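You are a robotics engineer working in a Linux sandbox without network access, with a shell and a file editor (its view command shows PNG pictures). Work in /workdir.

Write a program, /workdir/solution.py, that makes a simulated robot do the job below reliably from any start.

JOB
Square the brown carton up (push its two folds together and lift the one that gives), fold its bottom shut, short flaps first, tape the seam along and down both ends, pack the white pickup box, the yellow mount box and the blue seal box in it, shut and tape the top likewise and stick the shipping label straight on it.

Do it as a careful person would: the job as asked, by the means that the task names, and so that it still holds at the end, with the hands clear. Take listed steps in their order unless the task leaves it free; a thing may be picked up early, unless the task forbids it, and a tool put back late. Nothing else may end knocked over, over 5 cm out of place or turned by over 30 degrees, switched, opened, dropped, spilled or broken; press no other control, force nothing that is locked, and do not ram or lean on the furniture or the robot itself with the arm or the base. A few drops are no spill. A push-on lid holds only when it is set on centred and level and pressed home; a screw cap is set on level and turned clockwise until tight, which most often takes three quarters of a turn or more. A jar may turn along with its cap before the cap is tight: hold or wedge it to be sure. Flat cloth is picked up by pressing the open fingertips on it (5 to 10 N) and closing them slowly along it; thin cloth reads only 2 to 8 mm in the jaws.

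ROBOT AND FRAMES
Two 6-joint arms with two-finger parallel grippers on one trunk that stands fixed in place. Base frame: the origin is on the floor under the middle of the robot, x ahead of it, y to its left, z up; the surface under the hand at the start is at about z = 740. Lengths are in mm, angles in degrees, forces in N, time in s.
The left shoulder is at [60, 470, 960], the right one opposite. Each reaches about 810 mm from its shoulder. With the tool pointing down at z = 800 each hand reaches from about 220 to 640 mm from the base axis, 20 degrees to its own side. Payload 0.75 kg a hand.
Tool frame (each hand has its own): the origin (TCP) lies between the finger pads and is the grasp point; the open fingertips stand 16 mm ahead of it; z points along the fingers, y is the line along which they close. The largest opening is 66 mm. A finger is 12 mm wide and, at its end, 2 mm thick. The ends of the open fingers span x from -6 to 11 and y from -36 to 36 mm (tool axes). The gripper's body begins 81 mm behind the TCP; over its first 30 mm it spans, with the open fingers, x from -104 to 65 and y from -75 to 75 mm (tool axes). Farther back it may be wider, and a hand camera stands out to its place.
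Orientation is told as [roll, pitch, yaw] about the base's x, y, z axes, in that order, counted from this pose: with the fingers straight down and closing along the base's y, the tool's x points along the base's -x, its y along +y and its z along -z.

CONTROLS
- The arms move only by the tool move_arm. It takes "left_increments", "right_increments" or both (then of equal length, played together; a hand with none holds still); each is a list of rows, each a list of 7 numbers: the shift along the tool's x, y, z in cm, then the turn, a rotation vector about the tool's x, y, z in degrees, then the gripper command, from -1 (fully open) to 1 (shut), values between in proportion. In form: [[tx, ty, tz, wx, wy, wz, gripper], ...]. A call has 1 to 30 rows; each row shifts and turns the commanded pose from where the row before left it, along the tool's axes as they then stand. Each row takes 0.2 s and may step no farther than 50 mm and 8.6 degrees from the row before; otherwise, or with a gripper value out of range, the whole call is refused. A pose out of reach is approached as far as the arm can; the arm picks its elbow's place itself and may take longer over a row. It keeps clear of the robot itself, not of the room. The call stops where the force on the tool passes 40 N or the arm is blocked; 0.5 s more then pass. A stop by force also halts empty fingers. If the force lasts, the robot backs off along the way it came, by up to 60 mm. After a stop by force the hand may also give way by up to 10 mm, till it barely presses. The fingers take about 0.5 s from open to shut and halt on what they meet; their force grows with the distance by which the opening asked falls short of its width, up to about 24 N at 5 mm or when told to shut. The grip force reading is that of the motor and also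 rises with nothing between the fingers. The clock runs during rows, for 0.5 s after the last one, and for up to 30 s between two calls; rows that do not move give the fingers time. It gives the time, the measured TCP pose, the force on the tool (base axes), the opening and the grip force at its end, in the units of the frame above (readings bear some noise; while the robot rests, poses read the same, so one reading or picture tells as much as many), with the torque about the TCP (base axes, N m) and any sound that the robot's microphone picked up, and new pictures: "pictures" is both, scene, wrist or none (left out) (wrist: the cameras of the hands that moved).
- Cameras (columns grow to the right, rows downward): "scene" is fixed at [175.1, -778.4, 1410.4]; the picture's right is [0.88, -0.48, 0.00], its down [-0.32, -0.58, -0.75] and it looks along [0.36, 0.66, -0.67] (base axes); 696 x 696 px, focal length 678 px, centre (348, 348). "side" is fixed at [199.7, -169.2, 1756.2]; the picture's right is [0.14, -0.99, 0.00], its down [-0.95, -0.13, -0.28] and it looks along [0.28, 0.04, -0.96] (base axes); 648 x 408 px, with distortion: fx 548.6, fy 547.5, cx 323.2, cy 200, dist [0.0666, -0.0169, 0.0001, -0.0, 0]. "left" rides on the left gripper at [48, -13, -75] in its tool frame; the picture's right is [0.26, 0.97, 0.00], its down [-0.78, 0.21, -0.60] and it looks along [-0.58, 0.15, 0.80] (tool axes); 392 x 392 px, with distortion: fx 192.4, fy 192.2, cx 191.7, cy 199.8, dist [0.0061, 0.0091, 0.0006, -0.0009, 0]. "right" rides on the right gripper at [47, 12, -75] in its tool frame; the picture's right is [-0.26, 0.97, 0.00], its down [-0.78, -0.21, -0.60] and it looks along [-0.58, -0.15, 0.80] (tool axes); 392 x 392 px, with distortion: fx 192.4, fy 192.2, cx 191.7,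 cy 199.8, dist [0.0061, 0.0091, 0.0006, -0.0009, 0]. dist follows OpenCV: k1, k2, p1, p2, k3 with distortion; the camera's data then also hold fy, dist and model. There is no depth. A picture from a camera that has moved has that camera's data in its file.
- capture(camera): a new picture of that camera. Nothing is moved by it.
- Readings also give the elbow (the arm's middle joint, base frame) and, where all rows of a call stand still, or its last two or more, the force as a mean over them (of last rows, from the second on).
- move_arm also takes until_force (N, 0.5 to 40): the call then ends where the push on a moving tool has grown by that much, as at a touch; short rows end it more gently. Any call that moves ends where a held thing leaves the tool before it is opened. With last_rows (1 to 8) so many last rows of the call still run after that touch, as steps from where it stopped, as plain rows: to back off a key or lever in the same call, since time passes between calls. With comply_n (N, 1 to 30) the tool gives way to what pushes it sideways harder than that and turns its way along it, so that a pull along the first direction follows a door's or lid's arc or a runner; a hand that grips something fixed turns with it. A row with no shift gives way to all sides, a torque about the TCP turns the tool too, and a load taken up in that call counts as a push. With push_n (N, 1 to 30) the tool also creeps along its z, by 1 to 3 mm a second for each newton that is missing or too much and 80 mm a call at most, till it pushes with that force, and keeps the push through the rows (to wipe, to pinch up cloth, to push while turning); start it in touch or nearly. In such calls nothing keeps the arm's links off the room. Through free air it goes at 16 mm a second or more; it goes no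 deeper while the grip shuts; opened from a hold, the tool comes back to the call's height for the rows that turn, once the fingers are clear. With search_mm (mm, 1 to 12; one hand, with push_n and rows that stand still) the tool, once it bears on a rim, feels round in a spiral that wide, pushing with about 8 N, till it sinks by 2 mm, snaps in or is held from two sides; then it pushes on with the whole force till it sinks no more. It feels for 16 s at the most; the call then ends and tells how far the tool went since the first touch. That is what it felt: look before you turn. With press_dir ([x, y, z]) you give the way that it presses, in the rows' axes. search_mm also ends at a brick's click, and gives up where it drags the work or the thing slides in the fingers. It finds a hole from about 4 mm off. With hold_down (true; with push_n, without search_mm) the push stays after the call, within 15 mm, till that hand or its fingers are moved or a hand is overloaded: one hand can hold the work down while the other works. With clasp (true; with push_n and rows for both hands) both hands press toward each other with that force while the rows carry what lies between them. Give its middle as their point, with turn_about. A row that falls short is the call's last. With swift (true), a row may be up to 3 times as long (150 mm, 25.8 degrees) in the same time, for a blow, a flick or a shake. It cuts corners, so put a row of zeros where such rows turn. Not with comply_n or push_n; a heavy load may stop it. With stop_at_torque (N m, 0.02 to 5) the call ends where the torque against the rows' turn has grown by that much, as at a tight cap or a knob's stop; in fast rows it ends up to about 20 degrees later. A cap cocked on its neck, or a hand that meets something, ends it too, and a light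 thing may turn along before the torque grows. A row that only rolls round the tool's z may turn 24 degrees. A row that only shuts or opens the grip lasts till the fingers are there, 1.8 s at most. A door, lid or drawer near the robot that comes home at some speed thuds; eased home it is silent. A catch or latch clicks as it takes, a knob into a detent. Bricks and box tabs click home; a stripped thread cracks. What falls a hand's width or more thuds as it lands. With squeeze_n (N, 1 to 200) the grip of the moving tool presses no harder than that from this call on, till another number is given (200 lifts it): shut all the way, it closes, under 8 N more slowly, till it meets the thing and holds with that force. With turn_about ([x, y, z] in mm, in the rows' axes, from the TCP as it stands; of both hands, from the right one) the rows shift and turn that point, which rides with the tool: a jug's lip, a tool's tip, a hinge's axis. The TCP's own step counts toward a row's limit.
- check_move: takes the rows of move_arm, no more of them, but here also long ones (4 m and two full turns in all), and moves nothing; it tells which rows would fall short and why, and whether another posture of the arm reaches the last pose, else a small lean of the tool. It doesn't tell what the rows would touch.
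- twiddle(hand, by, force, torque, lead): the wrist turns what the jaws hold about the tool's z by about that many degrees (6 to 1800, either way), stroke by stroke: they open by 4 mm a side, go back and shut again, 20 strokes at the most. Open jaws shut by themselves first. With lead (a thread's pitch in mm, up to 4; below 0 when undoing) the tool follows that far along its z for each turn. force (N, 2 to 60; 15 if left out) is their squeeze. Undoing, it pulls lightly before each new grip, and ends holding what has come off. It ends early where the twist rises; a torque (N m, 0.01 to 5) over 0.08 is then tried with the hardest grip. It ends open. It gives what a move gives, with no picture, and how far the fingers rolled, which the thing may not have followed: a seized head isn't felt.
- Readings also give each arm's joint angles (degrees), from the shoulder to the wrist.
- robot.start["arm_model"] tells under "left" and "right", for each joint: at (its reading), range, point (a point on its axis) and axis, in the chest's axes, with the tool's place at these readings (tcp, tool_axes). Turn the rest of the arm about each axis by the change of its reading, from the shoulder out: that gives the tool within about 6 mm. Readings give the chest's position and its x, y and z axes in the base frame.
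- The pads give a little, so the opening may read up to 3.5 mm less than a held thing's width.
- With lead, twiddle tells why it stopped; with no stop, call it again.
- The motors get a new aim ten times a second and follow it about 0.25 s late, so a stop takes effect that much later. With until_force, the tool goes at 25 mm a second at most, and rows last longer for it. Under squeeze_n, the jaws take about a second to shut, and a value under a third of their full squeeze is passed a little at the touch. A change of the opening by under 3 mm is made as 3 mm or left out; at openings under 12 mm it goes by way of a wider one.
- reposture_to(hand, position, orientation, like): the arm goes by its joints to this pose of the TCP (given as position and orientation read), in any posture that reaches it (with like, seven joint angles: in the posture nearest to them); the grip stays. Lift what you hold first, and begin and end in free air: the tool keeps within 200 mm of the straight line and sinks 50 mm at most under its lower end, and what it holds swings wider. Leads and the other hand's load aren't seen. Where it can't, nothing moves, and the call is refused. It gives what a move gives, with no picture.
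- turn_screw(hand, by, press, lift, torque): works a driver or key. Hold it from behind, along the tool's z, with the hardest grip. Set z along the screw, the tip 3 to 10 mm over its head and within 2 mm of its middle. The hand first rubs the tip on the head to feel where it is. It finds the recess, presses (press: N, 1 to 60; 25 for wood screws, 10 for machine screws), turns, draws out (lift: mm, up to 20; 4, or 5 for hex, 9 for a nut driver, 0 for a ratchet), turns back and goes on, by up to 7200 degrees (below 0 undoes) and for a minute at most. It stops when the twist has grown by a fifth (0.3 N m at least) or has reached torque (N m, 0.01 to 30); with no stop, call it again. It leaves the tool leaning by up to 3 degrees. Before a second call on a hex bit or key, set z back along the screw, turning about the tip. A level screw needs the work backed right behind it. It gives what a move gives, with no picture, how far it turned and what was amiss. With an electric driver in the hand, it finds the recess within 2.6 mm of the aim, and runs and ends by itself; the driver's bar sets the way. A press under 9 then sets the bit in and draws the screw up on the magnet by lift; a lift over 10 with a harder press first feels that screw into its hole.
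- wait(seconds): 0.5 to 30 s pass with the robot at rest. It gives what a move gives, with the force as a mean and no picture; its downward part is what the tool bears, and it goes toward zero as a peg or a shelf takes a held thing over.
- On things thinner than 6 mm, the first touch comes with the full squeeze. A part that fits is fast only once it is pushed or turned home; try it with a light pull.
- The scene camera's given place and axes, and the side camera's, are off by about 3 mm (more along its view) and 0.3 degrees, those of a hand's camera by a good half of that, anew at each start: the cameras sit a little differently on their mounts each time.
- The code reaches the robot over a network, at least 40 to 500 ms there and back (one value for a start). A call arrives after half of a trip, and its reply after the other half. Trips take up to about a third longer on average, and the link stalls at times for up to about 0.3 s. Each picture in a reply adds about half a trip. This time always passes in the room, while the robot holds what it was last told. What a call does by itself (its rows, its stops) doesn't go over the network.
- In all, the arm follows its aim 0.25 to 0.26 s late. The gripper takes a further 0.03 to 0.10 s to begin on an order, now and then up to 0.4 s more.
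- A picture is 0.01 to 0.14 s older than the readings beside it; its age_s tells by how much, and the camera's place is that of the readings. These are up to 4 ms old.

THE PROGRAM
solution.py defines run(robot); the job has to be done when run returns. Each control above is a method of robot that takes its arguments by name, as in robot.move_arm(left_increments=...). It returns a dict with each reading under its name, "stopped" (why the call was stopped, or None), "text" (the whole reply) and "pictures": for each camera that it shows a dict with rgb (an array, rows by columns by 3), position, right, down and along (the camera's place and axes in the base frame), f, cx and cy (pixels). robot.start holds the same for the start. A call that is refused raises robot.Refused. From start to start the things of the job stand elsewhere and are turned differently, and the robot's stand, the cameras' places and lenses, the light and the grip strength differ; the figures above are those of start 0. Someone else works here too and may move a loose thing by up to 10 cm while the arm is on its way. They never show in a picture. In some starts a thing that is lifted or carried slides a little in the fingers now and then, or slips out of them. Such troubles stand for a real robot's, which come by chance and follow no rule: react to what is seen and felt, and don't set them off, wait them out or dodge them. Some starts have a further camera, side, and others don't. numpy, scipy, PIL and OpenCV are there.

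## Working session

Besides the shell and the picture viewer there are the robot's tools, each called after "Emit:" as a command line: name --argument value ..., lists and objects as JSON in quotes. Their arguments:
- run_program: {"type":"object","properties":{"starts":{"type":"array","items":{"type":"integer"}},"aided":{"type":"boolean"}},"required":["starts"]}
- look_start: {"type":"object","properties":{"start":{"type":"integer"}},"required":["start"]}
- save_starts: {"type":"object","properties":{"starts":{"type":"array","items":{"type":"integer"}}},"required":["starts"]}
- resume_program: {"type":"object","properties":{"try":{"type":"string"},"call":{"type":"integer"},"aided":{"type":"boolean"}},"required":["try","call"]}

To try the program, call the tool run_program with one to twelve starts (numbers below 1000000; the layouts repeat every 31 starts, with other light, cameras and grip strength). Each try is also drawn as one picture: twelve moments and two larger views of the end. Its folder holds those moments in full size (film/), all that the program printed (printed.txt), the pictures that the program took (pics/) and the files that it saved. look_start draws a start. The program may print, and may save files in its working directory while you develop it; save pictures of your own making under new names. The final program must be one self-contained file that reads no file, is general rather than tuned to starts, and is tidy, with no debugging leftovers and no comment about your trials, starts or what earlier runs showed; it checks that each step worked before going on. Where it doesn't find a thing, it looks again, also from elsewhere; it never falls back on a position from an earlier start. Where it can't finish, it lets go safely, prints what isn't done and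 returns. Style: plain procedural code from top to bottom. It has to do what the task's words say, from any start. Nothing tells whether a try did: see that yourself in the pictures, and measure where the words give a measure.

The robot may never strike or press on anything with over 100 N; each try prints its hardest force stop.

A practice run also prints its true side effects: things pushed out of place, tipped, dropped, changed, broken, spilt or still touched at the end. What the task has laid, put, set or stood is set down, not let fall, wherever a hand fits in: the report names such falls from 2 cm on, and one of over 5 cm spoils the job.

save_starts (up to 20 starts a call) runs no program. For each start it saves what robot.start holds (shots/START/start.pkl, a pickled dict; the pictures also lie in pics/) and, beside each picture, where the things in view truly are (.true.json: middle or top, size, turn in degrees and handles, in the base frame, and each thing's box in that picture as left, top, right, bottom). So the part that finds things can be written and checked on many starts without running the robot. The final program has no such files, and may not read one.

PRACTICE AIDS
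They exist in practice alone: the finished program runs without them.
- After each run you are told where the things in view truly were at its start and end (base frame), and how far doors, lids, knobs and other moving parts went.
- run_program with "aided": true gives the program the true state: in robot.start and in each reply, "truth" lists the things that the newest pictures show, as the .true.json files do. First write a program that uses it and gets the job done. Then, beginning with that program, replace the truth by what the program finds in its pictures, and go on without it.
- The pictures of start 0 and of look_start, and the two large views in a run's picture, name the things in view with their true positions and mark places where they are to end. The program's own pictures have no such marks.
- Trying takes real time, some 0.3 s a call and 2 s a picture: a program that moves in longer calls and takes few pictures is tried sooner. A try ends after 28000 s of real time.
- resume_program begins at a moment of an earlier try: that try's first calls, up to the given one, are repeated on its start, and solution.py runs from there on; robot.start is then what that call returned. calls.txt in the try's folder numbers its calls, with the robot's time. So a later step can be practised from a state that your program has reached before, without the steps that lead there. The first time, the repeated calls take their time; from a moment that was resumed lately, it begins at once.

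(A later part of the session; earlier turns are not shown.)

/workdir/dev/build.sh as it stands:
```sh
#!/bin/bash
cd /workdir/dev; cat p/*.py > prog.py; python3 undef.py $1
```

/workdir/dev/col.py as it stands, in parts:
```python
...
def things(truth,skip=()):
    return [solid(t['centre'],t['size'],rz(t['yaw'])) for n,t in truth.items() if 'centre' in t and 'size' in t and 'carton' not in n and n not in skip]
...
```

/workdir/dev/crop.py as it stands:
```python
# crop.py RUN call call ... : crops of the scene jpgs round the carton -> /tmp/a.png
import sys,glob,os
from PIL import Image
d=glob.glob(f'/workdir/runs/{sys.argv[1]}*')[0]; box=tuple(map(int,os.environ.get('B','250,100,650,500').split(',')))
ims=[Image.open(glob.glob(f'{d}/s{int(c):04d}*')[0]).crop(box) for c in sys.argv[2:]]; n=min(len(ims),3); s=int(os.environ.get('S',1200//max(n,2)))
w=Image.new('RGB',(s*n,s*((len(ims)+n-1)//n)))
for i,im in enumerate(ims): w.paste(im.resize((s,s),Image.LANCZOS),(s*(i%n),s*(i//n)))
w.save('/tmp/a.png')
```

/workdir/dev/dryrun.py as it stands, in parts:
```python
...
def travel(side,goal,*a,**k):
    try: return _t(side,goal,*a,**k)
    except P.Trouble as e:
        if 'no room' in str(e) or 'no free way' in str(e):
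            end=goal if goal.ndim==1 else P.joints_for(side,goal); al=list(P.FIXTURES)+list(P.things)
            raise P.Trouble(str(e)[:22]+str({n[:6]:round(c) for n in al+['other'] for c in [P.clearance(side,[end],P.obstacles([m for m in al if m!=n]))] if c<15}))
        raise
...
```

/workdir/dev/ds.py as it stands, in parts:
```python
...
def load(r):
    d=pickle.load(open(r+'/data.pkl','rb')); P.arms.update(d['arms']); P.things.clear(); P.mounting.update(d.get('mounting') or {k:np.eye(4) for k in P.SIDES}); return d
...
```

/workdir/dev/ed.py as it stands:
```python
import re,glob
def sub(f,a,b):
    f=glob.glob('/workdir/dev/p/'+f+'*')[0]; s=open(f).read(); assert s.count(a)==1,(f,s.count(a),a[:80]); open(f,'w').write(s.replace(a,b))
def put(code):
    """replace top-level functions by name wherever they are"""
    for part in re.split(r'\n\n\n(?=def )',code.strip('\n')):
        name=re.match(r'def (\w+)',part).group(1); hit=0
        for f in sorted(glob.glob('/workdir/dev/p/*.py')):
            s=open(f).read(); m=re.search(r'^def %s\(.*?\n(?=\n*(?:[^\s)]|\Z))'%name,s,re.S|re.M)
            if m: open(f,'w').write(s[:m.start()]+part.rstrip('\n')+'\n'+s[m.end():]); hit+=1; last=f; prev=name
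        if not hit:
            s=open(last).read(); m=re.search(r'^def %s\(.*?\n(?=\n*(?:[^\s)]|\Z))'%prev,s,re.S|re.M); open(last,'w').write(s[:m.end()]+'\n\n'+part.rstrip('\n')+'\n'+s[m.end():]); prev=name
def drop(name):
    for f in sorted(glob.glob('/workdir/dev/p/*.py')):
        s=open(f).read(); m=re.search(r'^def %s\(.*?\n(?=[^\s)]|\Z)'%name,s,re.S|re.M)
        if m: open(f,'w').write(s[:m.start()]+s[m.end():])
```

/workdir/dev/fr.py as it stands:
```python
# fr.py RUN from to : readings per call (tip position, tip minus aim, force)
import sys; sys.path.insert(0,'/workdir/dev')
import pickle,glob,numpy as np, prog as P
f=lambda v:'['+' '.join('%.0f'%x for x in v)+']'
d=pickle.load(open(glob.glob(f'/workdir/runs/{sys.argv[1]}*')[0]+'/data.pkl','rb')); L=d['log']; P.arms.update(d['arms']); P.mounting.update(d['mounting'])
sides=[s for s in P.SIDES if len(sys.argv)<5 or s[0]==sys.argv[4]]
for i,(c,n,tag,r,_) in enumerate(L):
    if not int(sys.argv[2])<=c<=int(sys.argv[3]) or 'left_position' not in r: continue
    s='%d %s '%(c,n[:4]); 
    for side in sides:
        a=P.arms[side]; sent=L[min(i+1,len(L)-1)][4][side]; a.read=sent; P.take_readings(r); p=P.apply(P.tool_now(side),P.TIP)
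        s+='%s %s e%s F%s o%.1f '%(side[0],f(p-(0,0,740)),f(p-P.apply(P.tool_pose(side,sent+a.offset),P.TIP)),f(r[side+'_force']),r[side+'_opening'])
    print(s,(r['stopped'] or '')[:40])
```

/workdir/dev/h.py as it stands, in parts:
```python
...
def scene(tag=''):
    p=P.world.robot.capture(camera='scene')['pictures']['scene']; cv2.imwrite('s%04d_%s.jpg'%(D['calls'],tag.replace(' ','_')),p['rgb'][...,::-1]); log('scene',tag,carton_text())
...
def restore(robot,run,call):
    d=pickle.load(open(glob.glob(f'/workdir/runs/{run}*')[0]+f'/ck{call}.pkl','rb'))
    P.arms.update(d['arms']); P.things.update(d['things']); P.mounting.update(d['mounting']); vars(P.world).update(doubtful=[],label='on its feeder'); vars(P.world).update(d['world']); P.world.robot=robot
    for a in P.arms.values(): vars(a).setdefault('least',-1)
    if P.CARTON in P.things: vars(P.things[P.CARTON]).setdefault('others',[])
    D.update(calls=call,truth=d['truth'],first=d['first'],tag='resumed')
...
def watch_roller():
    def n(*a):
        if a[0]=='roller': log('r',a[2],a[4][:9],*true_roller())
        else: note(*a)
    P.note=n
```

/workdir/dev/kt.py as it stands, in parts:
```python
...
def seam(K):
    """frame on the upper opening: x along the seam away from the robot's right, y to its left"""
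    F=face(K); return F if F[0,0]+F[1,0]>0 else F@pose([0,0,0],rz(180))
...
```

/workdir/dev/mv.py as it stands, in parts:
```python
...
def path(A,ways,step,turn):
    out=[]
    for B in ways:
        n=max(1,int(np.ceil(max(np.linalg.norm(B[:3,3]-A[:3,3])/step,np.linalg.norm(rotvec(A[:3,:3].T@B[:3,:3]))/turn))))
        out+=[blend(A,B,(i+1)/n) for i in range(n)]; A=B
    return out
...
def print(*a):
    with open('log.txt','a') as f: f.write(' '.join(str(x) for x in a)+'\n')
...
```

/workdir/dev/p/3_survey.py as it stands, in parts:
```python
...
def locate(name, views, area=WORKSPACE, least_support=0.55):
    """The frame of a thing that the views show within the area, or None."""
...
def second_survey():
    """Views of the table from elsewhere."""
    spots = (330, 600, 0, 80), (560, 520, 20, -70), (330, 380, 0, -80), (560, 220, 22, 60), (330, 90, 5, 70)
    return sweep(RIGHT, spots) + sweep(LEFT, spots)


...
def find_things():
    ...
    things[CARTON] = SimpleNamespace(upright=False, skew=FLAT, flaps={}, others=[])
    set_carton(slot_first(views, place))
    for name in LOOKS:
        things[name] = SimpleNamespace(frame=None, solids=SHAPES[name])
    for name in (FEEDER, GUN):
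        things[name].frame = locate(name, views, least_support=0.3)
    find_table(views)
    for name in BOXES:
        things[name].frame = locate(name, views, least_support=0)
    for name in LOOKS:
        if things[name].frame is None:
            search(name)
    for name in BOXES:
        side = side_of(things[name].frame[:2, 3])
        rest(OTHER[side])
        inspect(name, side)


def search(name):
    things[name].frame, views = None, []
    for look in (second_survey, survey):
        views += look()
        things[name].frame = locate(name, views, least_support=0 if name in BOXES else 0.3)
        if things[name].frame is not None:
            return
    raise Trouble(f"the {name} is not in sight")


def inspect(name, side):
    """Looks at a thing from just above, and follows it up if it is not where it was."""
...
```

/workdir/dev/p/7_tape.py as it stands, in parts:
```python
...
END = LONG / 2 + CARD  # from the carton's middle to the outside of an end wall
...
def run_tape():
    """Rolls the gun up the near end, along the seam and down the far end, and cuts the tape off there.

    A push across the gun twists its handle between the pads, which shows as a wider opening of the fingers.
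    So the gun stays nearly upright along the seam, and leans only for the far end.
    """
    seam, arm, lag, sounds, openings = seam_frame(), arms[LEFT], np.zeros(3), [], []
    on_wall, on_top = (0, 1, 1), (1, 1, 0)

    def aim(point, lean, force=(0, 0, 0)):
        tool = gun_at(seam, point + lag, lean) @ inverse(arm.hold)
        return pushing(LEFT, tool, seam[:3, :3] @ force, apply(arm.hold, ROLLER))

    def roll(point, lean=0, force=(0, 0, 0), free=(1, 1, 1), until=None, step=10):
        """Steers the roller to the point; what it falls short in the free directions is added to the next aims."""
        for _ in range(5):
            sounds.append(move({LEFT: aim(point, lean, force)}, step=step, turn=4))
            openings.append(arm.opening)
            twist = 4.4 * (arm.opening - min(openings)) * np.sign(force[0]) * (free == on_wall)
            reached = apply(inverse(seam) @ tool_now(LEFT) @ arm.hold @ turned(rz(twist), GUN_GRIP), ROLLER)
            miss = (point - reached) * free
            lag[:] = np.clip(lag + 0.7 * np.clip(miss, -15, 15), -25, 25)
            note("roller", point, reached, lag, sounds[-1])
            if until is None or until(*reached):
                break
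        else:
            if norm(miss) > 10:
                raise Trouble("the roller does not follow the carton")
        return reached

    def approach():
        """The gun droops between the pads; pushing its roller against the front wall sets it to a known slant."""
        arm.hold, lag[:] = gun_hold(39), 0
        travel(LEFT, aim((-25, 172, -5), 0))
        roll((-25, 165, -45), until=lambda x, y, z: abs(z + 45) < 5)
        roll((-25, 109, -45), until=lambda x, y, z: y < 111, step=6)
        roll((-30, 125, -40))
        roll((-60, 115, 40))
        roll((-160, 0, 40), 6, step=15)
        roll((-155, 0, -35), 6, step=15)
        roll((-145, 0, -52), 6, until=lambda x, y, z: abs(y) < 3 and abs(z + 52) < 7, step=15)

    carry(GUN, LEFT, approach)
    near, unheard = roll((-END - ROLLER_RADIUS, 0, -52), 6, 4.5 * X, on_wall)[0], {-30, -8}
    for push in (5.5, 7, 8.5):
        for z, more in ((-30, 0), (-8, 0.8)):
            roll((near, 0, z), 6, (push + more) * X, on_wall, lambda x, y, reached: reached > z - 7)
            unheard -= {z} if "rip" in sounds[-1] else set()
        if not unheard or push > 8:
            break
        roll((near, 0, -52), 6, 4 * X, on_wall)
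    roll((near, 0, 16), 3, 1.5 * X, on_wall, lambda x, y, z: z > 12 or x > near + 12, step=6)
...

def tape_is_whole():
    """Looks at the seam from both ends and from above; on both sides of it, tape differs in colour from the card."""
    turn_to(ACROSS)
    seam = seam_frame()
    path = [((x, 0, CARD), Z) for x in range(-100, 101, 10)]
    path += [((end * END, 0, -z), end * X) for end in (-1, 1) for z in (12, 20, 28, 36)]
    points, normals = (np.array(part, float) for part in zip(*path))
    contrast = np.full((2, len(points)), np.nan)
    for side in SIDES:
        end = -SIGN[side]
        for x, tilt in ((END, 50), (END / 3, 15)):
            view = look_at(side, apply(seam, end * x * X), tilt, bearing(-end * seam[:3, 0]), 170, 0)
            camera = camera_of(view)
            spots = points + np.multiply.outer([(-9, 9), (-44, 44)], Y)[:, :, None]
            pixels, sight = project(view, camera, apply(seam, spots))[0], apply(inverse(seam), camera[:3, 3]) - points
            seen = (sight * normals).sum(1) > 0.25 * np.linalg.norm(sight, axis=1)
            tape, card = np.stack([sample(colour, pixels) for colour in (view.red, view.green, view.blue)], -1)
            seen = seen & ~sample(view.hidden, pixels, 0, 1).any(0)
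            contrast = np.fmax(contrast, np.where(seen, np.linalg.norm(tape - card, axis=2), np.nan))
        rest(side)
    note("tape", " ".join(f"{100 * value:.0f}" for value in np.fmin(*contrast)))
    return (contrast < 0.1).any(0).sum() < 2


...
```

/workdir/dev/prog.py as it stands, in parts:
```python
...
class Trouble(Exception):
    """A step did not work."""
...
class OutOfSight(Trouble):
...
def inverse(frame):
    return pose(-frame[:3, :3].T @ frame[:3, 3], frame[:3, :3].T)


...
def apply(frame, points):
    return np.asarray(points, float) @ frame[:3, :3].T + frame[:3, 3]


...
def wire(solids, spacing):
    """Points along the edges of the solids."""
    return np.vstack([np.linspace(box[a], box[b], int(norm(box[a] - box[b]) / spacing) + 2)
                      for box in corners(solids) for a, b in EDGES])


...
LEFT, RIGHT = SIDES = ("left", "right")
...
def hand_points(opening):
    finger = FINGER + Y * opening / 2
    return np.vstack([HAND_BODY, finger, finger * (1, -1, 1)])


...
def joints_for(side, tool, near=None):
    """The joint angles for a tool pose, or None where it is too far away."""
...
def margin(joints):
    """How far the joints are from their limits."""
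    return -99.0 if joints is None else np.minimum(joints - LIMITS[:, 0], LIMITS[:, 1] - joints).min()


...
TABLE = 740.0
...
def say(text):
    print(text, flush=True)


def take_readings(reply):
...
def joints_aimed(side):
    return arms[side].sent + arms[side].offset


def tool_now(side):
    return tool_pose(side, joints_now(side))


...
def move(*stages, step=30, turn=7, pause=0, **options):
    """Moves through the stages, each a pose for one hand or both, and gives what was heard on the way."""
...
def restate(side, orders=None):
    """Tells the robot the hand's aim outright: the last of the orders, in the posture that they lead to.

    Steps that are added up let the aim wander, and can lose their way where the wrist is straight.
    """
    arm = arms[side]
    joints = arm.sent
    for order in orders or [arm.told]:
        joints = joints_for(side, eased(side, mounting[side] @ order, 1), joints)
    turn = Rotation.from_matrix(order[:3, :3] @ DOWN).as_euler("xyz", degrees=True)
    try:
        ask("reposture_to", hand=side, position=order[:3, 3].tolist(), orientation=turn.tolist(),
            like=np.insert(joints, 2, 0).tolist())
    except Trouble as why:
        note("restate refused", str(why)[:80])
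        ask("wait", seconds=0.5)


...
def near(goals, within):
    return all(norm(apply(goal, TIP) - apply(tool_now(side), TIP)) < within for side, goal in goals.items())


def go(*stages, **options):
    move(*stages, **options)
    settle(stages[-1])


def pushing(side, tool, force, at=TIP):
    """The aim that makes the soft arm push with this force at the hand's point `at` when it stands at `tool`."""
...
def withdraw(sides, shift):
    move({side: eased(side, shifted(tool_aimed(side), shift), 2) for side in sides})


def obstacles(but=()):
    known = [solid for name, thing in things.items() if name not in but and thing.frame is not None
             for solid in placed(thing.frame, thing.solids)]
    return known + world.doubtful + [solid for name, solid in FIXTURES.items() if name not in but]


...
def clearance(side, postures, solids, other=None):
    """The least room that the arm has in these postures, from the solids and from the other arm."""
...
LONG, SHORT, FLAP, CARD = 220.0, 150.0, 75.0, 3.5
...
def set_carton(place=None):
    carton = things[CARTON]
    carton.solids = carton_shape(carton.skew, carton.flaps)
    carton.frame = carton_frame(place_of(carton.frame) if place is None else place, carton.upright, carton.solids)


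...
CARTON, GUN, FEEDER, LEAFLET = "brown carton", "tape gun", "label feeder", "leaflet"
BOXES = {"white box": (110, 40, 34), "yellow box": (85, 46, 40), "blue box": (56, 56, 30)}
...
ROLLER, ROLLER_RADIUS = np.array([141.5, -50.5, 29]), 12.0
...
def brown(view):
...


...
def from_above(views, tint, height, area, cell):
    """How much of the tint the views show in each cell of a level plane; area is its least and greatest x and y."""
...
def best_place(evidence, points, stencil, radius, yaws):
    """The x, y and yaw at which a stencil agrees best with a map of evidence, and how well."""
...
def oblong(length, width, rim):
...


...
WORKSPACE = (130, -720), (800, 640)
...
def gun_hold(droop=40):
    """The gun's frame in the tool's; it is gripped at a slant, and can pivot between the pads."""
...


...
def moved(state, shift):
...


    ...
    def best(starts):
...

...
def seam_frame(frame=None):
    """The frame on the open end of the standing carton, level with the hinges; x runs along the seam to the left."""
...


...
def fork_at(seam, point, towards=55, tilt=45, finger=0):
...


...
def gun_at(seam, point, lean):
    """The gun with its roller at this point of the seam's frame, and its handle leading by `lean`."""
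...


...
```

```bash
cd /workdir/dev; sed -n 1,75p p/5_erect.py; sed -n '/^def seam_frame/,/^def fold_short/p;/^def fork_at/,$p' p/6_flaps.py | head -150; grep -n "^def \|^[A-Z]" p/5_erect.py p/6_flaps.py
```

```text
# ---------------------------------------------------------------- erecting the carton

ACROSS = -90.0  # the carton's yaw when its long walls face the robot


def carton_views():
    carton, views = things[CARTON], []
    middle = carton.frame[:3, 3]
    for side in sorted(SIDES, key=lambda side: -np.abs(joints_aimed(side) - REST).max()):
        tilt = 15 if carton.skew < 15 else 45
        views.append(look_at(side, middle, tilt, bearing(middle - SHOULDER[side]), 290, -10))
        rest(side)
    return views


def overlap(views, state):
    """The share of the carton's picture in that state, and of the brown round it, that is both."""
    both = either = 0
    for view in views:
        shape = paint(view, camera_of(view), corners(solids_of(state)))
        seen = (cv2.dilate(shape, np.ones((41, 41), np.uint8)) > 0) & (view.hidden == 0)
        card, shape = brown(view)[seen] > 0.3, shape[seen] > 0
        both, either = both + (card & shape).sum(), either + (card | shape).sum()
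    return both / max(either, 3000)


def moved(state, shift):
    return SimpleNamespace(**{**vars(state), "place": state.place + shift})


def fit_carton(views, state):
    """Fits the carton's place, its skew and its bent flaps to the views, from a state on. Gives the merit and the new state."""
    bent = [flap for flap, angle in state.flaps.items() if angle < 75]

    def fitted(values):
        flaps = {**state.flaps, **dict(zip(bent, values[4:]))}
        return SimpleNamespace(place=values[:3], upright=state.upright, skew=values[3], flaps=flaps)

    values, support, _ = fit_shape(views, brown, lambda values: solids_of(fitted(values)),
                                   [*state.place, state.skew, *map(state.flaps.get, bent)],
                                   np.array([15, 15, 5, 3 if state.upright else 8] + [6] * len(bent)))
    return overlap(views, fitted(values)) + support / 4, fitted(values)


def measure_carton(in_doubt=False):
    """Finds the carton anew with both hands' cameras, in the state that it should be in, or else in another one."""
    carton, views = things[CARTON], carton_views()
    states = [carton_state(), *carton.others]

    def best(starts):
        results = [fit_carton(views, start) for start in starts]
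        return max(results, key=lambda result: result[0] + 0.03 * (result[1].upright == carton.upright))

    def sought(state):
        shifts = product(range(-90, 91, 30), range(-90, 91, 30), range(-40, 41, 20))
        return max((moved(state, shift) for shift in shifts), key=lambda start: overlap(views[:2], start))

    merit, state = best(states if in_doubt else states[:1])
    if merit < 1.04:
        merit, state = best([*states, *map(sought, states)])
    if merit < 0.96:
        views += second_survey()
        merit, state = best([state, *states, *map(sought, states)])
    note(CARTON, [*state.place, state.skew, *(a for a in state.flaps.values() if a < 75)], merit)
    if merit < 0.9:
        raise Trouble("the carton is not as expected")
    carton.upright, carton.skew, carton.flaps = state.upright, max(state.skew, FLAT), state.flaps
    carton.others, world.doubtful = [], []
    set_carton(state.place)


def pressing_flat(place, sides, lead):
    """Open fingertips on the flat carton; the hands stand side by side when it has turned by `lead` more."""
def seam_frame(frame=None):
    """The frame on the open end of the standing carton, level with the hinges; x runs along the seam to the left."""
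    return (things[CARTON].frame if frame is None else frame) @ pose(OPEN_END * HINGE["front"] * Y, rx(90) @ rz(180))


def bend(flaps):
    things[CARTON].flaps.update(flaps)
    set_carton()


def swing(goal):
    """Slides the standing carton to an x, y and yaw, with the fingers astride two opposite upright edges."""
    carton = things[CARTON]
    start = place_of(carton.frame)
    start[2] = goal[2] + wrap(start[2] - goal[2])
    corner = np.array([LONG + SHORT * cos(carton.skew), SHORT * sin(carton.skew), 0]) / 2 + (CARD, CARD, 0)
    squeeze, at = 1 + 2 * (is_shut(OPEN_END) + is_shut(FAR_END)) + len(world.packed), TIP - 6 * X

    def finger(side, share, lean, out, push=0):
        frame, inward = on_table(*start + (goal - start) * share) @ pose(62 * Z, rz(180)), SIGN[side] * unit((1, 1, 0))
        tool = frame @ aimed((21 - out) * inward - SIGN[side] * corner, cos(lean) * inward - sin(lean) * Z,
                             np.cross(Z, inward), at)
        return pushing(side, eased(side, tool, 8), SIGN[side] * push * frame[:3, :3] @ unit(corner), at)

    def astride(share, out=0, push=0):
        return {side: finger(side, share, leans[side], out, push) for side in SIDES}

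    def room(side, lean):
        return min(20, room_for([{side: finger(side, share, lean, 45)} for share in (0, 1)], [CARTON]))

    leans = {side: max(choice, key=lambda lean: room(side, lean)) for side, choice in ((LEFT, (34, 42, 26)), (RIGHT, (56, 48)))}
    foresee({"place": goal})
    jaws(SIDES, 42)
    bring({side: over(side, tool, 50) for side, tool in astride(0, 45).items()}, *map(astride, np.linspace(0, 1, 7)))
    go(astride(0, 35), astride(0, 14), step=15)
    move(astride(0), astride(0, push=squeeze), step=6)
    move(*(astride(share, push=squeeze) for share in shares(int(norm((goal - start) * (1, 1, 3)) / 15) + 1)), step=15, pause=2)
    move(astride(1), astride(1, 35), step=8)
    withdraw(SIDES, 60 * Z)
    set_carton(goal)
    measure_carton()


def turn_to(yaw, spot=None):
    goal = np.array([*(world.spot if spot is None else spot), yaw])
    for attempt in range(4):
        if (np.abs(wrap(goal - place_of(things[CARTON].frame))) < np.array([25, 18, 6]) + 2 * attempt).all():
            return
        swing(goal)
    raise Trouble("the carton does not follow the hands")


def on_short_flap(angle, y, reach=50, off=0):
    """A point on the outside of the left short flap, in the seam's frame."""
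    return apply(pose((LONG / 2, y, -CARD), ry(-angle)), (4.5 + off, 0, reach))


def on_long_flap(way, x, angle, reach, off=0):
    """A point on the outside of the front (way 1) or back flap, in the seam's frame, and the flap's inward normal."""
    flap = pose((x, way * SHORT / 2, 0), rx(way * angle))
    return apply(flap, (0, way * (4.5 + off), reach)), -way * flap[:3, 1]


def straddle(point, tilt, roll=0, press=0):
    """The front fingertips are at the point, mirrored for the right hand; rolling raises the other fingers."""
    stage, seam = {}, seam_frame()
    for side in SIDES:
        way = SIGN[side]
        orientation = axes((way * sin(tilt), 0, -cos(tilt)), -way * Y) @ rz(-way * roll)
        finger = np.array([0, -way * (arms[side].jaws / 2 + 1), TIP[2]])
        stage[side] = pushing(side, seam @ pose(point * (-way, 1, 1) - orientation @ finger, orientation), -press * Z, finger)
    return stage


def fold_short_flaps():
def fork_at(seam, point, towards=55, tilt=45, finger=0):
    return seam @ leaning(np.array(point, float), tilt, towards, at=TIP_EDGE + finger * Y)


def shut_long_flaps():
    """Turns the carton for taping and folds its long flaps; the right hand stays on them."""
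    carton = things[CARTON]
    pinched = carton.flaps.get(FRONT, 0) < 20
    if world.packed or not pinched:
        turn_to(SLANTED)
    rest(RIGHT)
    foresee({"place": np.array([*world.spot, SLANTED])})
    if pinched:
        hold, start = pinch_front_flap(), seam_frame()
        if not world.packed:
            set_carton((*world.spot, SLANTED))
            move(*({LEFT: shifted(blend(start, seam_frame(), share) @ hold, 6 * Z)} for share in np.linspace(0, 1, 10)),
                 {LEFT: shifted(seam_frame() @ hold, -4 * Z)}, turn=4, step=12)
        set_carton(place_of(tool_now(LEFT) @ inverse(hold) @ pose(orientation=rz(180))))
    seam = seam_frame()
    foresee_flaps({BACK: 45.0}, {BACK: 45.0, FRONT: 20.0}, {BACK: 45.0, FRONT: 45.0})

    def back_flap(angle, off=0, push=0, brace=0):
        point, inward = on_long_flap(-1, 25, angle, 55, off)
        return {RIGHT: pushing(RIGHT, fork_at(seam, point, finger=OPEN / 2), seam[:3, :3] @ (push * inward + brace * Y))}

    def front_flap(angle, off=0, push=0, reach=64):
        point, inward = on_long_flap(1, -15, angle, reach, off)
        return {LEFT: pushing(LEFT, seam @ leaning(point, 52, -90, at=TIP[2] * Z), push * seam[:3, :3] @ inward)}

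    start = carton.flaps[BACK] - 2
    jaws([RIGHT], OPEN)
    travel(RIGHT, over(RIGHT, back_flap(start, 25)[RIGHT], 35))
    go(back_flap(start, 15))
    move(*(back_flap(angle, push=min(6, (angle - start) / 5)) for angle in np.linspace(start, 85, 7)),
         back_flap(90, push=17), step=10, turn=3)
    note("back flap down", apply(inverse(seam) @ tool_now(RIGHT), TIP), apply(inverse(seam) @ back_flap(90)[RIGHT], TIP))
    if not near(back_flap(90), 18):
        raise Trouble("the back flap does not go down")
    bend({BACK: 90.0})
    start = carton.flaps.get(FRONT, 0)
    if pinched:
        jaws([LEFT], 33)
        withdraw([LEFT], -50 * tool_aimed(LEFT)[:3, 2])
    jaws([LEFT], 0)
    travel(LEFT, over(LEFT, front_flap(start, 25)[LEFT], 40))
    go(front_flap(start, 10), step=15)
    move(*({**front_flap(angle, push=6), **back_flap(90, push=17, brace=6 * cos(angle))}
           for angle in np.linspace(start, 60, 6)[1:]), step=7, turn=3)
    move({**front_flap(75, push=6, reach=58), **back_flap(90, push=13)},
         {**front_flap(90, push=12, reach=52), **back_flap(90, push=13)}, step=8, turn=3)
    bend({FRONT: 90.0})
    heights = [apply(inverse(seam) @ tool_now(side), TIP) for side in SIDES]
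    note("long flaps", *heights)
    if max(height[2] for height in heights) > 20:
        raise Trouble("the long flaps do not go down")
    move({RIGHT: fork_at(seam, (55, -39, 8))}, {RIGHT: pushing(RIGHT, fork_at(seam, (55, 0, 8)), 3 * seam[:3, 1])},
         {RIGHT: pushing(RIGHT, fork_at(seam, (55, 0, CARD)), -14 * Z)}, step=8)
    move(*({LEFT: seam @ leaning(np.array(point), 52, -90)} for point in ((-15, 26, 20), (-25, 90, 60))), step=15)
    note("held", apply(inverse(seam) @ tool_now(RIGHT), TIP_EDGE))


def hold_shut_carton():
    turn_to(SLANTED)
    foresee_flaps({BACK: 45.0, FRONT: 45.0})
    seam = seam_frame()
    jaws([RIGHT], OPEN)
    travel(RIGHT, fork_at(seam, (55, 0, 60)))
    go({RIGHT: fork_at(seam, (55, 0, 20))})
    move({RIGHT: pushing(RIGHT, fork_at(seam, (55, 0, CARD)), -14 * Z)}, step=8)
p/5_erect.py:5:ACROSS = -90.0  # the carton's yaw when its long walls face the robot
p/5_erect.py:8:def carton_views():
p/5_erect.py:18:def overlap(views, state):
p/5_erect.py:29:def moved(state, shift):
p/5_erect.py:33:def fit_carton(views, state):
p/5_erect.py:47:def measure_carton(in_doubt=False):
p/5_erect.py:74:def pressing_flat(place, sides, lead):
p/5_erect.py:81:def drag(start, end, sides, lead):
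p/5_erect.py:100:def next_drag(start, goal, but=()):
p/5_erect.py:118:def slide_into_place():
p/5_erect.py:129:def left_fold(place, skew):
p/5_erect.py:134:def at_left_fold(fold, x, z):
p/5_erect.py:138:def at_right_fold(fold, x, z):
p/5_erect.py:142:def push_folds_together(force):
p/5_erect.py:191:def overbend():
p/5_erect.py:219:def square_up():
p/5_erect.py:235:def stand_up():
p/6_flaps.py:5:SLANTED = -135.0  # the carton's yaw for taping
p/6_flaps.py:6:FRONT, BACK = ("front", OPEN_END), ("back", OPEN_END)
p/6_flaps.py:7:SHORT_FLAPS = ("left", OPEN_END), ("right", OPEN_END)
p/6_flaps.py:10:def seam_frame(frame=None):
p/6_flaps.py:15:def bend(flaps):
p/6_flaps.py:20:def swing(goal):
p/6_flaps.py:53:def turn_to(yaw, spot=None):
p/6_flaps.py:62:def on_short_flap(angle, y, reach=50, off=0):
p/6_flaps.py:67:def on_long_flap(way, x, angle, reach, off=0):
p/6_flaps.py:73:def straddle(point, tilt, roll=0, press=0):
p/6_flaps.py:84:def fold_short_flaps():
p/6_flaps.py:106:def start_back_flap():
p/6_flaps.py:138:def pinch_front_flap():
p/6_flaps.py:151:def fork_at(seam, point, towards=55, tilt=45, finger=0):
p/6_flaps.py:155:def shut_long_flaps():
p/6_flaps.py:213:def hold_shut_carton():
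```

```bash
cd /workdir/dev; cat > grips.py <<'E'
import sys,glob,pickle,numpy as np
for dd in sorted(glob.glob(f'/workdir/runs/{sys.argv[1]}*')):
    try: L=pickle.load(open(dd+'/data.pkl','rb'))['log']
    except Exception: continue
    A=np.array([(r['left_gripper_force'],r['left_opening']) for c,n,t,r,s in L if t=='run_tape' and 'left_opening' in r and 15<r['left_opening']<35])
    if len(A): print(dd.split('start')[1],'F%.1f'%np.median(A[:,0]),'o',np.percentile(A[:,1],[0,50,90,100]).round(1))
E
python3 grips.py 088; python3 grips.py 082; python3 fr.py 088_start7 358 368 l; python3 fr.py 088_start7 882 901 l;  B=150,50,696,596 S=600 python3 crop.py 088_start7 368 922
```

```text
15 F33.0 o [21.6 21.6 21.8 22. ]
18 F31.0 o [21.7 21.7 21.8 22. ]
2 F33.0 o [21.7 21.7 21.7 22. ]
20 F27.0 o [21.7 21.7 22.3 22.6]
22 F23.1 o [21.8 21.8 23.4 23.7]
23 F26.1 o [21.8 21.8 22.7 22.7]
25 F33.0 o [22.  22.  22.  22.3]
26 F33.1 o [21.7 21.7 21.9 22.8]
28 F22.0 o [21.9 21.9 23.2 23.4]
30 F30.0 o [21.8 21.8 22.2 22.2]
5 F20.0 o [21.8 21.8 24.1 25.1]
7 F23.0 o [21.8 21.8 23.3 25. ]
0 F23.9 o [21.9 21.9 24.  24.2]
10 F33.0 o [21.7 21.7 23.1 23.2]
21 F31.1 o [21.7 21.7 23.8 23.8]
24 F33.1 o [21.6 21.8 23.2 23.2]
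3 F32.9 o [21.7 21.7 23.2 23.6]
7 F23.1 o [21.8 21.8 23.9 24.1]
358 move l [517 414 16] e[-1 -0 -0] F[-4 0 4] o21.8  
359 move l [515 416 71] e[0 0 -3] F[10 2 -12] o21.8  
360 move l [371 258 292] e[-144 -157 218] F[-2 2 -5] o21.8  
361 move l [238 82 345] e[-1 2 -3] F[-2 6 -7] o21.8  
362 repo l [238 82 346] e[-0 2 -2] F[-2 6 -8] o21.8  
363 move l [236 71 335] e[-7 -4 27] F[-7 5 17] o22.4  
364 move l [234 75 332] e[-9 -9 34] F[-4 -4 20] o22.4  
365 move l [232 78 327] e[-9 -13 41] F[-4 -5 23] o22.6  
366 move l [228 83 323] e[-11 -14 40] F[-5 -7 22] o23.4  
367 move l [228 86 321] e[-11 -15 38] F[-4 -7 21] o23.3  
882 move l [285 -111 228] e[-0 0 1] F[3 -14 -4] o21.8  
883 move l [303 -97 224] e[-19 -9 -4] F[2 -19 -5] o22.2  
884 move l [306 -91 246] e[-21 -8 -10] F[-2 -6 -12] o22.8  
885 move l [308 -92 252] e[-21 -8 -9] F[-2 -4 -12] o22.8  
886 move l [311 -93 274] e[-23 -11 -10] F[-2 -7 -12] o23.1  
887 move l [312 -92 250] e[-8 -5 9] F[0 -3 1] o23.0  
888 move l [311 -89 247] e[-20 -12 -5] F[1 -20 -7] o23.5  
889 move l [312 -86 269] e[-23 -12 -10] F[-3 -7 -13] o23.7  
890 move l [299 -94 309] e[1 3 1] F[-3 14 -9] o21.8  
891 move l [299 -94 306] e[-2 -1 5] F[1 -8 3] o21.8  
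892 move l [293 -91 279] e[-18 -7 9] F[-3 -4 -0] o22.0  
893 move l [306 -93 274] e[-20 -9 4] F[-5 7 -4] o22.4  
894 move l [319 -91 299] e[-19 -9 -8] F[-3 -4 -11] o22.8  
895 move l [318 -88 306] e[-18 -10 -1] F[4 -21 0] o22.9  
896 move l [320 -81 284] e[-20 -14 14] F[-2 -5 3] o23.8  
897 move l [320 -80 276] e[-22 -12 6] F[-8 10 -6] o23.9  
898 move l [337 -71 275] e[-5 -3 6] F[-3 5 -3] o22.0  
899 move l [337 -71 276] e[-4 -3 6] F[-4 7 -4] o21.8  
900 move l [397 -18 245] e[-5 -4 -6] F[7 -17 -5] o21.8  
901 move l [445 31 246] e[-4 -4 -6] F[11 -14 -6] o21.8  
```

View /tmp/a.png

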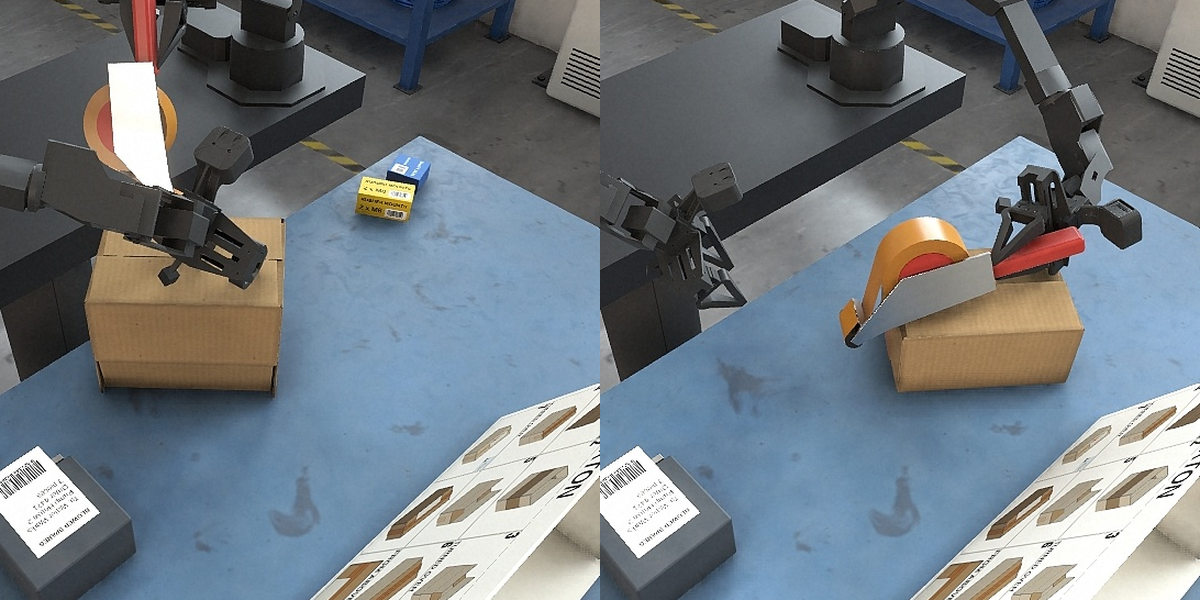

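```bash
cd /workdir/dev; cat > near.py <<'E'
# near.py RUN : per tape pass, readings at the near wall and edge
import sys,glob,re,pickle,numpy as np
for dd in sorted(glob.glob(f'/workdir/runs/{sys.argv[1]}*')):
    L=pickle.load(open(dd+'/data.pkl','rb'))['log']; op={c:r.get('left_opening') for c,n,t,r,s in L}; gf={c:r.get('left_gripper_force') for c,n,t,r,s in L}
    out=None
    for l in open(dd+'/log.txt'):
        w=l.split()
        if w[2]=='>>' and w[3]=='run_tape': out=[dd.split('start')[1]+'@'+w[0]]; o0=99
        if out is None: continue
        if w[2]=='roller':
            v=[list(map(int,x.split())) for x in re.findall(r'\[(.*?)\]',l)]; o=op[int(w[0])]; o0=min(o,o0)
            if -135<v[0][0]<-29 and v[0][1]==0:
                if len(out)==1: out.append('F%.0f'%gf[int(w[0])])
                out.append('%d,%d%s%s%s'%(v[1][0],v[1][2],'(%.1f)'%(o-o0) if o-o0>.15 else '','r'*('rip' in l),'S'*('snap' in l)))
        if w[2]=='tape' and w[3]!='gun' or w[2]=='SAY' and 'slipped' not in l: print(*out); out=None
E
python3 near.py 088
```

```text
15@344 F33 -125,-52 -125,-33(0.2)r -124,-7(0.4)r -109,27 -102,19r -105,18 -99,18 -14,18r
15@762 F33 -125,-62r -124,-37(0.2)rS -123,-10(0.4)r -109,24r -101,17 -103,16 -98,16 -17,16r
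18@403 F31 -123,-52 -119,-31r -120,-7(0.3)r -111,26r -102,15 -104,14 -95,14 -16,15r
2@386 F33 -122,-53 -117,-32r -119,-6(0.3)r -110,26r -102,17 -103,16 -95,16 -15,16r
2@779 F33 -122,-63r -118,-35rS -120,-10(0.3)r -108,24r -100,17 -100,14 -93,14 -15,14r
20@326 F26 -123,-52(0.2) -121,-32(0.5)r -121,-11(0.8)r -109,27r -101,19 -101,19 -97,18 -12,19r
20@712 F27 -124,-62(0.2) -121,-37(0.4)rS -123,-11(0.8)r -111,29 -103,19 -104,19r -93,19 -16,19r
22@384 F23 -124,-53(0.3) -123,-34(0.8) -123,-9(1.1)r -124,-46(1.1) -123,-35(1.3)r -128,-8(1.9)r -109,29 -101,20 -103,19r -96,19 -15,19r
23@323 F26 -127,-51(0.3) -123,-33(0.4)r -126,-10(0.8)r -116,29 -109,20 -108,19r -99,19 -13,20r
25@390 F33 -121,-52 -116,-35r -117,-6(0.3)r -105,28r -97,16 -98,15 -94,15 -16,15r
25@799 F33 -121,-60 -117,-37rS -118,-10(0.3)r -104,24 -95,17 -96,15r -94,14 -20,14r
26@362 F33 -125,-51 -123,-35(0.2)r -123,-10(0.4)r -110,30 -102,19 -104,19r -100,18 -14,19r
26@847 F34 -123,-63r -121,-37(0.2)rS -121,-33(0.2) -120,-9(0.3)r -120,-37(0.4)r -120,-38(0.6)r -121,-34(0.7)r -122,-12(1.0)r -108,23 -99,19 -101,17r -95,17 -18,16r
28@435 F22 -124,-51 -123,-34(0.7)r -127,-9(1.3)r -110,29 -102,18 -103,17r -97,17 -14,17r
28@837 F22 -122,-61 -125,-36(0.9)r -128,-10(1.5)r -107,21 -97,20 -100,15r -95,15 -17,15r
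30@386 F31 -122,-52 -118,-33(0.2)r -117,-11(0.4)r -107,27 -100,20r -101,20 -96,20 -15,20r
5@384 F20 -122,-51(0.3) -126,-35(1.3) -127,-9(1.6)r -127,-45(1.6) -129,-34(2.0)r -132,-7(2.6)r -110,26 -103,22 -102,21r -92,21r -13,21r
5@534 F20 -123,-51(0.3) -128,-34(1.3) -129,-9(1.6)r -130,-45(1.6) -132,-35(2.0)r -135,-8(2.6)r -113,27 -108,23r -102,23 -96,21 -92,21r -16,21(0.3)r
5@680 F20 -127,-52(0.6) -129,-34(1.3) -127,-10(1.3)r -127,-45(1.3) -129,-35(1.6)r -135,-9(2.6)r -114,27 -110,24r -110,24 -103,24 -97,18(1.3)r -95,17(1.6) -12,18(1.6)r
5@1177 F20 -120,-62(0.3) -124,-37(1.3) -123,-33(1.3) -124,-8(1.6) -125,-37(1.6)r -127,-38(2.0)r -126,-33(2.0) -128,-10(2.3)r -124,-38(1.6) -132,-38(2.6)r -131,-35(2.6) -134,-9(3.0)r -106,24 -98,24 -101,23 -93,23 -12,23S
5@1334 F20 -125,-61(0.6) -127,-38(1.3) -126,-32(1.3) -126,-8(1.6) -128,-37(1.6) -131,-37(2.0)r -128,-34(2.0) -131,-10(2.3)r -128,-38(1.6)r -131,-39(2.3)r -134,-34(2.6) -139,-8(3.3)r -111,25 -104,25 -104,21r -96,21 -13,20(0.3)r
7@343
7@441 F23 -125,-54(0.3) -127,-34(1.0)r -129,-8(1.5)r -111,26 -104,21 -103,16r -95,16r -14,17r
7@841 F24 -124,-60(0.4) -124,-38(1.0) -124,-31(1.0) -125,-10(1.3)r -125,-34(1.2) -128,-36(1.7)r -125,-14(1.9)r -109,27 -106,25 -116,-3(0.2) -109,-8(0.6) -97,17(1.0) -95,23(1.1) -94,1(2.0) -93,-6(2.1) 4,-36S
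7@1029 F23 -121,-60 -126,-37(1.0)r -126,-32(1.0) -127,-9(1.3)r -127,-35(1.2) -129,-38(1.5)r -129,-32(1.6) -131,-11(2.0)r -130,-37(1.7) -135,-39(2.6)r -138,-36(3.0)r -139,-10(3.2)r -118,25(0.2) -115,22 -115,20 -111,16(0.3) -108,17(0.6) -108,17(0.6) -104,-4(1.7) -101,-9(1.9) 2,-40S
```

```bash
cd /workdir/dev; cat > /tmp/t.py <<'E'
import sys,numpy as np
sys.path.insert(0,'/workdir/dev'); import prog as P
np.set_printoptions(suppress=True,precision=0,linewidth=200)
from types import SimpleNamespace as NS
for spot in ((388,10),(413,29),(365,0),(430,10)):
  for bottom in (1,0):
    fl={(w,P.OPEN_END):90. for w in P.HINGE}
    if not bottom: fl.update({(w,P.FAR_END):90. for w in P.HINGE})
    P.things[P.CARTON]=NS(upright=True,skew=90.,flaps=fl); P.set_carton((*spot,P.SLANTED)); seam=P.seam_frame(); hold=P.gun_hold(39)
    q=P.joints_for('left',P.gun_at(seam,np.array([-25,172,-5]),0)@P.inverse(hold)); out=[]
    for p,l in (((-145,0,-52),6),((0,0,15),6),((92,0,15),30),((96,0,15),62),((126,0,-12),70),((126,0,-52),70),((126,0,-52),80),((126,0,-52),86),((126,0,-52),92)):
        G=P.gun_at(seam,np.array(p,float),l); T=G@P.inverse(hold); q2=P.joints_for('left',T,q)
        if q2 is None: out.append('None'); continue
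        q=q2
        if l>=70 and p[2]<-50: out.append('L%d %s hand z%.0f gun z%.0f'%(l,q,P.apply(T,P.hand_points(22))[:,2].min()-740,P.apply(G,P.wire(P.SHAPES[P.GUN],10))[:,2].min()-740))
    print(spot,bottom,*out,sep=' | ')
E
python3 /tmp/t.py; python3 fr.py 088_start5 438 452 l | cut -c1-90; W=120 ./l 088_start5 roller 2000 | awk '$1>=436 && $1<=455'
```

```text
(388, 10) | 1 | L70 [  7.  43.  74.  85.  71. -40.] hand z157 gun z113 | L80 [  5.  51.  70.  91.  77. -38.] hand z118 gun z114 | L86 [  5.  56.  67.  94.  80. -36.] hand z95 gun z115 | L92 [  4.  60.  65.  97.  82. -34.] hand z70 gun z115
(388, 10) | 0 | L70 [  7.  51.  74.  88.  71. -49.] hand z86 gun z42 | L80 [  5.  60.  67.  92.  77. -45.] hand z47 gun z43 | L86 [  5.  65.  63.  95.  80. -41.] hand z23 gun z43 | L92 [  4.  71.  58.  98.  83. -38.] hand z-2 gun z44
(413, 29) | 1 | L70 [  5.  48.  65.  83.  74. -36.] hand z157 gun z113 | L80 [  3.  56.  60.  88.  79. -33.] hand z118 gun z114 | L86 [  3.  61.  57.  92.  81. -30.] hand z95 gun z115 | L92 [  2.  66.  54.  95.  83. -28.] hand z70 gun z115
(413, 29) | 0 | L70 [  5.  55.  65.  85.  73. -44.] hand z86 gun z42 | L80 [  3.  65.  57.  90.  79. -39.] hand z47 gun z43 | L86 [  3.  70.  52.  92.  81. -35.] hand z23 gun z43 | L92 [  2.  77.  46.  95.  84. -31.] hand z-2 gun z44
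(365, 0) | 1 | L70 [  8.  40.  81.  87.  70. -44.] hand z157 gun z113 | L80 [  7.  47.  78.  92.  76. -42.] hand z118 gun z114 | L86 [  6.  52.  75.  95.  79. -41.] hand z95 gun z115 | L92 [  6.  57.  73.  99.  82. -39.] hand z70 gun z115
(365, 0) | 0 | L70 [  8.  48.  81.  90.  70. -53.] hand z86 gun z42 | L80 [  7.  56.  75.  94.  76. -49.] hand z47 gun z43 | L86 [  6.  62.  71.  96.  79. -47.] hand z23 gun z43 | L92 [  6.  67.  67.  99.  83. -44.] hand z-2 gun z44
(430, 10) | 1 | L70 [  6.  52.  56.  82.  73. -32.] hand z157 gun z113 | L80 [  5.  60.  51.  88.  77. -28.] hand z118 gun z114 | L86 [  4.  65.  47.  92.  79. -25.] hand z95 gun z115 | L92 [  4.  71.  43.  95.  81. -23.] hand z70 gun z115
(430, 10) | 0 | L70 [  6.  59.  57.  85.  72. -39.] hand z86 gun z42 | L80 [  5.  69.  47.  89.  77. -33.] hand z47 gun z43 | L86 [  4.  76.  40.  92.  80. -29.] hand z23 gun z43 | L92 [  4.  83.  32.  95.  81. -24.] hand z-2 gun z44
438 move l [598 190 240] e[7 12 6] F[3 2 -0] o24.4  
439 move l [601 200 254] e[-0 -1 -6] F[17 -1 -8] o24.4  
440 move l [591 190 306] e[0 -0 -5] F[12 -2 -6] o24.4  
441 move l [593 195 407] e[-2 1 3] F[-19 4 -13] o24.1  
442 move l [593 195 406] e[-2 1 3] F[-10 3 -8] o24.1  
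443 move l [514 315 110] e[-0 -0 -4] F[12 -2 -10] o22.8  
444 repo l [514 316 111] e[-0 0 -3] F[10 -2 -11] o22.8  
445 move l [516 315 77] e[1 -1 3] F[2 -1 1] o22.8  
446 move l [515 317 74] e[1 1 4] F[1 0 0] o22.8  
447 move l [515 315 18] e[1 -1 4] F[-9 1 4] o22.1  
448 move l [516 314 14] e[2 -2 5] F[-3 1 2] o22.1  
449 move l [515 316 10] e[1 -0 1] F[-5 -0 3] o66.0  
450 move l [513 317 91] e[-2 1 -3] F[-1 -0 -6] o66.0  
451 move l [515 316 94] e[-0 1 -0] F[2 -2 -5] o66.0  
452 move l [515 316 94] e[-0 0 0] F[3 0 -4] o66.0  
436 884 roller [126 0 -12] [141 1 -46] [0 0 10] 
437 885 roller [141 0 -30] [141 -1 -44] [0 1 20] 
438 886 roller [141 0 -52] [141 -0 -53] [0 1 21] 
439 888 roller [153 0 -52] [170 2 -61] [0 -0 25] 
440 890 roller [181 0 -45] [179 -1 -24] [0 -0 14] snap
441 892 roller [201 0 51] [200 1 69] [1 -1 4] 
```

```bash
cd /workdir/dev; cat > /tmp/e.py <<'E'
from ed import *
put('''
def search(name):
    views = []
    for look in (second_survey, survey):
        views += look()
        frame = locate(name, views, least_support=0.15 if name in BOXES else 0.3)
        if frame is not None:
            things[name].frame = frame
            return
    raise Trouble(f"the {name} is not in sight")
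''')
sub('3_','''locate(name, views, least_support=0)''','''locate(name, views, least_support=0.15)''')
sub('5_','''        views += second_survey()
        merit, state = best([state, *states, *map(sought, states)])
''','''        views += second_survey()
        evidence, points = from_above(views, lambda view: 2 * brown(view) - 0.5, TABLE + 80, WORKSPACE, 8)
        place, _ = best_place(evidence, points, oblong(LONG, SHORT, 40), 180, state.place[2] + np.arange(-90, 90, 10))
        states += [moved(other, place - other.place) for other in states]
        merit, state = best([state, *states, *map(sought, states)])
''')
sub('7_','''        travel(LEFT, aim((-25, 172, -5), 0))
        roll((-25, 165, -45), until=lambda x, y, z: abs(z + 45) < 5)
        roll((-25, 109, -45), until=lambda x, y, z: y < 111, step=6)
        roll((-30, 125, -40))
''','''        if not near({RIGHT: holding}, 15):
            raise Trouble("the right hand has left the flaps")
        travel(LEFT, aim((10, 195, 20), 0))
        roll((10, 190, -45), until=lambda x, y, z: abs(z + 45) < 5)
        roll((10, 109, -45), until=lambda x, y, z: y < 111, step=6)
        roll((0, 125, -40))
''')
sub('7_','''    on_wall, on_top = (0, 1, 1), (1, 1, 0)
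''','''    on_wall, on_top, holding = (0, 1, 1), (1, 1, 0), tool_now(RIGHT)
''')
s=open('p/7_tape.py').read()
a=s.index("    near, unheard = roll("); b=s.index("def tape_is_whole")
s=s[:a]+'''    wall, unheard = roll((-END - ROLLER_RADIUS, 0, -52), 6, 4.5 * X, on_wall)[0], {-30, -8}
    for push in (5.5, 7, 8.5):
        for z, more in ((-30, 0), (-8, 0.8)):
            roll((wall, 0, z), 6, (push + more) * X, on_wall, lambda x, y, reached: reached > z - 7)
            unheard -= {z} if "rip" in sounds[-1] else set()
        if not unheard or push > 8:
            break
        roll((wall, 0, -52), 6, 4 * X, on_wall)
    roll((wall, 0, 16), 3, 1.5 * X, on_wall, lambda x, y, z: z > 12 or x > wall + 12, step=6)
    for ahead in wall + np.array([27, 37, 47]):
        lag[0] = 0
        roll((ahead, 0, 31), until=lambda x, y, z: x > ahead - 3 and z > 26, step=6)
        lag[2] = 0
        past, _, top = [roll((ahead + 3, 0, 15.5), 0, X - 12 * Z, on_top) for _ in range(2)][-1]
        if past > wall + 20 and top > 8:
            break
        lag[0] = 0
        roll((wall - 8, 0, 31), step=6)
    else:
        raise Trouble("the roller does not get over the near edge")

    withdraw([RIGHT], 50 * Z)
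    withdraw([RIGHT], seam[:3, :3] @ (-90, -110, 30))
    for x, lean in ((-30, 6), (30, 12), (84, 16)):
        if roll((x, 0, top), lean, 2 * X - 12 * Z, (0.5, 0.5, 0))[2] < top - 15:
            raise Trouble("the roller has left the top")
    move({RIGHT: fork_at(seam, (-65, -10, 50), 20, 40)})
    go({RIGHT: fork_at(seam, (-65, -10, 20), 20, 40)})
    move({RIGHT: pushing(RIGHT, fork_at(seam, (-65, -10, CARD), 20, 40), -18 * Z)}, step=8)

    wall = END + ROLLER_RADIUS
    level = max(range(70, 88, 2), key=lambda lean: lean + 9 * min(room_at((wall, 0, -52), lean) - 12, 0))
    roll((92, 0, top), 30, -5 * Z, (0.5, 1, 0))
    roll((96, 0, top), 62, -4 * Z, (0.5, 1, 0))
    roll((wall - 14, 0, top), level - 8, X - 5 * Z, on_top, lambda x, y, z: x > wall - 20)
    for out in (3, 8, 12, 16):
        if roll((wall + out, 0, max(-12, 12 - 3 * out)), level, -Z, on_top, step=6)[2] < -3:
            break
    lag[0], since = 0, len(sounds)
    wall = roll((wall, 0, -12), level, -5 * X, on_wall, step=6)[0]
    for push in (6, 8):
        roll((wall, 0, -30), level, -push * X, on_wall)
        roll((wall, 0, -52), level, -(push + 1) * X, on_wall, lambda x, y, z: z < -48)
        if "rip" in "".join(sounds[since + 1:]) or push > 7:
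            break
        roll((wall, 0, -8), level, -push * X, on_wall, lambda x, y, z: z > -14)
    roll((wall + 12, 0, -50), 65, -X, on_wall)
    roll((wall + 40, 0, -45), 40, free=on_wall)
    roll((wall + 60, 0, top + 30), 35, step=20)
    withdraw([RIGHT], 70 * Z)
    arm.hold = gun_hold()


'''+s[b:]
s=s.replace('''    def roll(point, lean=0,''','''    def room_at(point, lean):
        joints = joints_for(LEFT, gun_at(seam, np.array(point), lean) @ inverse(arm.hold), joints_aimed(LEFT))
        return -99 if joints is None else min(4 * margin(joints), clearance(LEFT, [joints], obstacles([CARTON])))

    def roll(point, lean=0,''')
open('p/7_tape.py','w').write(s)
sub('9_','''        except Trouble as why:
            say(f"Could not {what}: {why}.")''','''        except (Trouble, ValueError, cv2.error) as why:
            say(f"Could not {what}: {why}.")''')
E
PYTHONPATH=. python3 /tmp/e.py; ./build.sh; sed -i 's/if a\[0\] in(.plan.,.label way.)/if a[0] in("plan","label way")/' dryrun.py; time python3 dryrun.py 5 22; cat > ../solution.py <<'E'
import sys; sys.path.insert(0,'/workdir/dev')
from h import *
@guard
def run(robot):
    restore(robot,'088_start5',384); watch_roller(); P.take_readings(robot.start)
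    P.run_tape(); scene('taped')
E
ls ../runs/088_start5/ck384.pkl; sed -n 380,386p ../runs/088_start5/calls.txt | cut -c1-100
```

```text
5 ok sim 1556 cpu 21 250 [388.  10.] [ 460. -150.  -90.] [405. -90. -90.] 25 30 0 3.404228562547356
5 STAND stand_up/l 10 stand_up/r 9 grip/l 10 grip/r 10 swing/l 11
22 ok sim 1594 cpu 21 226 [388.  10.] [ 391. -134.  -81.] [405. -15. -90.] 0 30 0 3.404228562547356
22 STAND stand_up/l 10 stand_up/r 9 grip/l 10 grip/r 10 swing/l 11
../runs/088_start5/ck384.pkl
380 769.6 s move_arm
381 771.8 s move_arm
382 776.4 s move_arm
383 779.1 s move_arm
384 779.4 s capture
385 781.4 s move_arm
386 787.9 s move_arm
real	0m42.277s
user	0m42.029s
sys	0m0.148s
```

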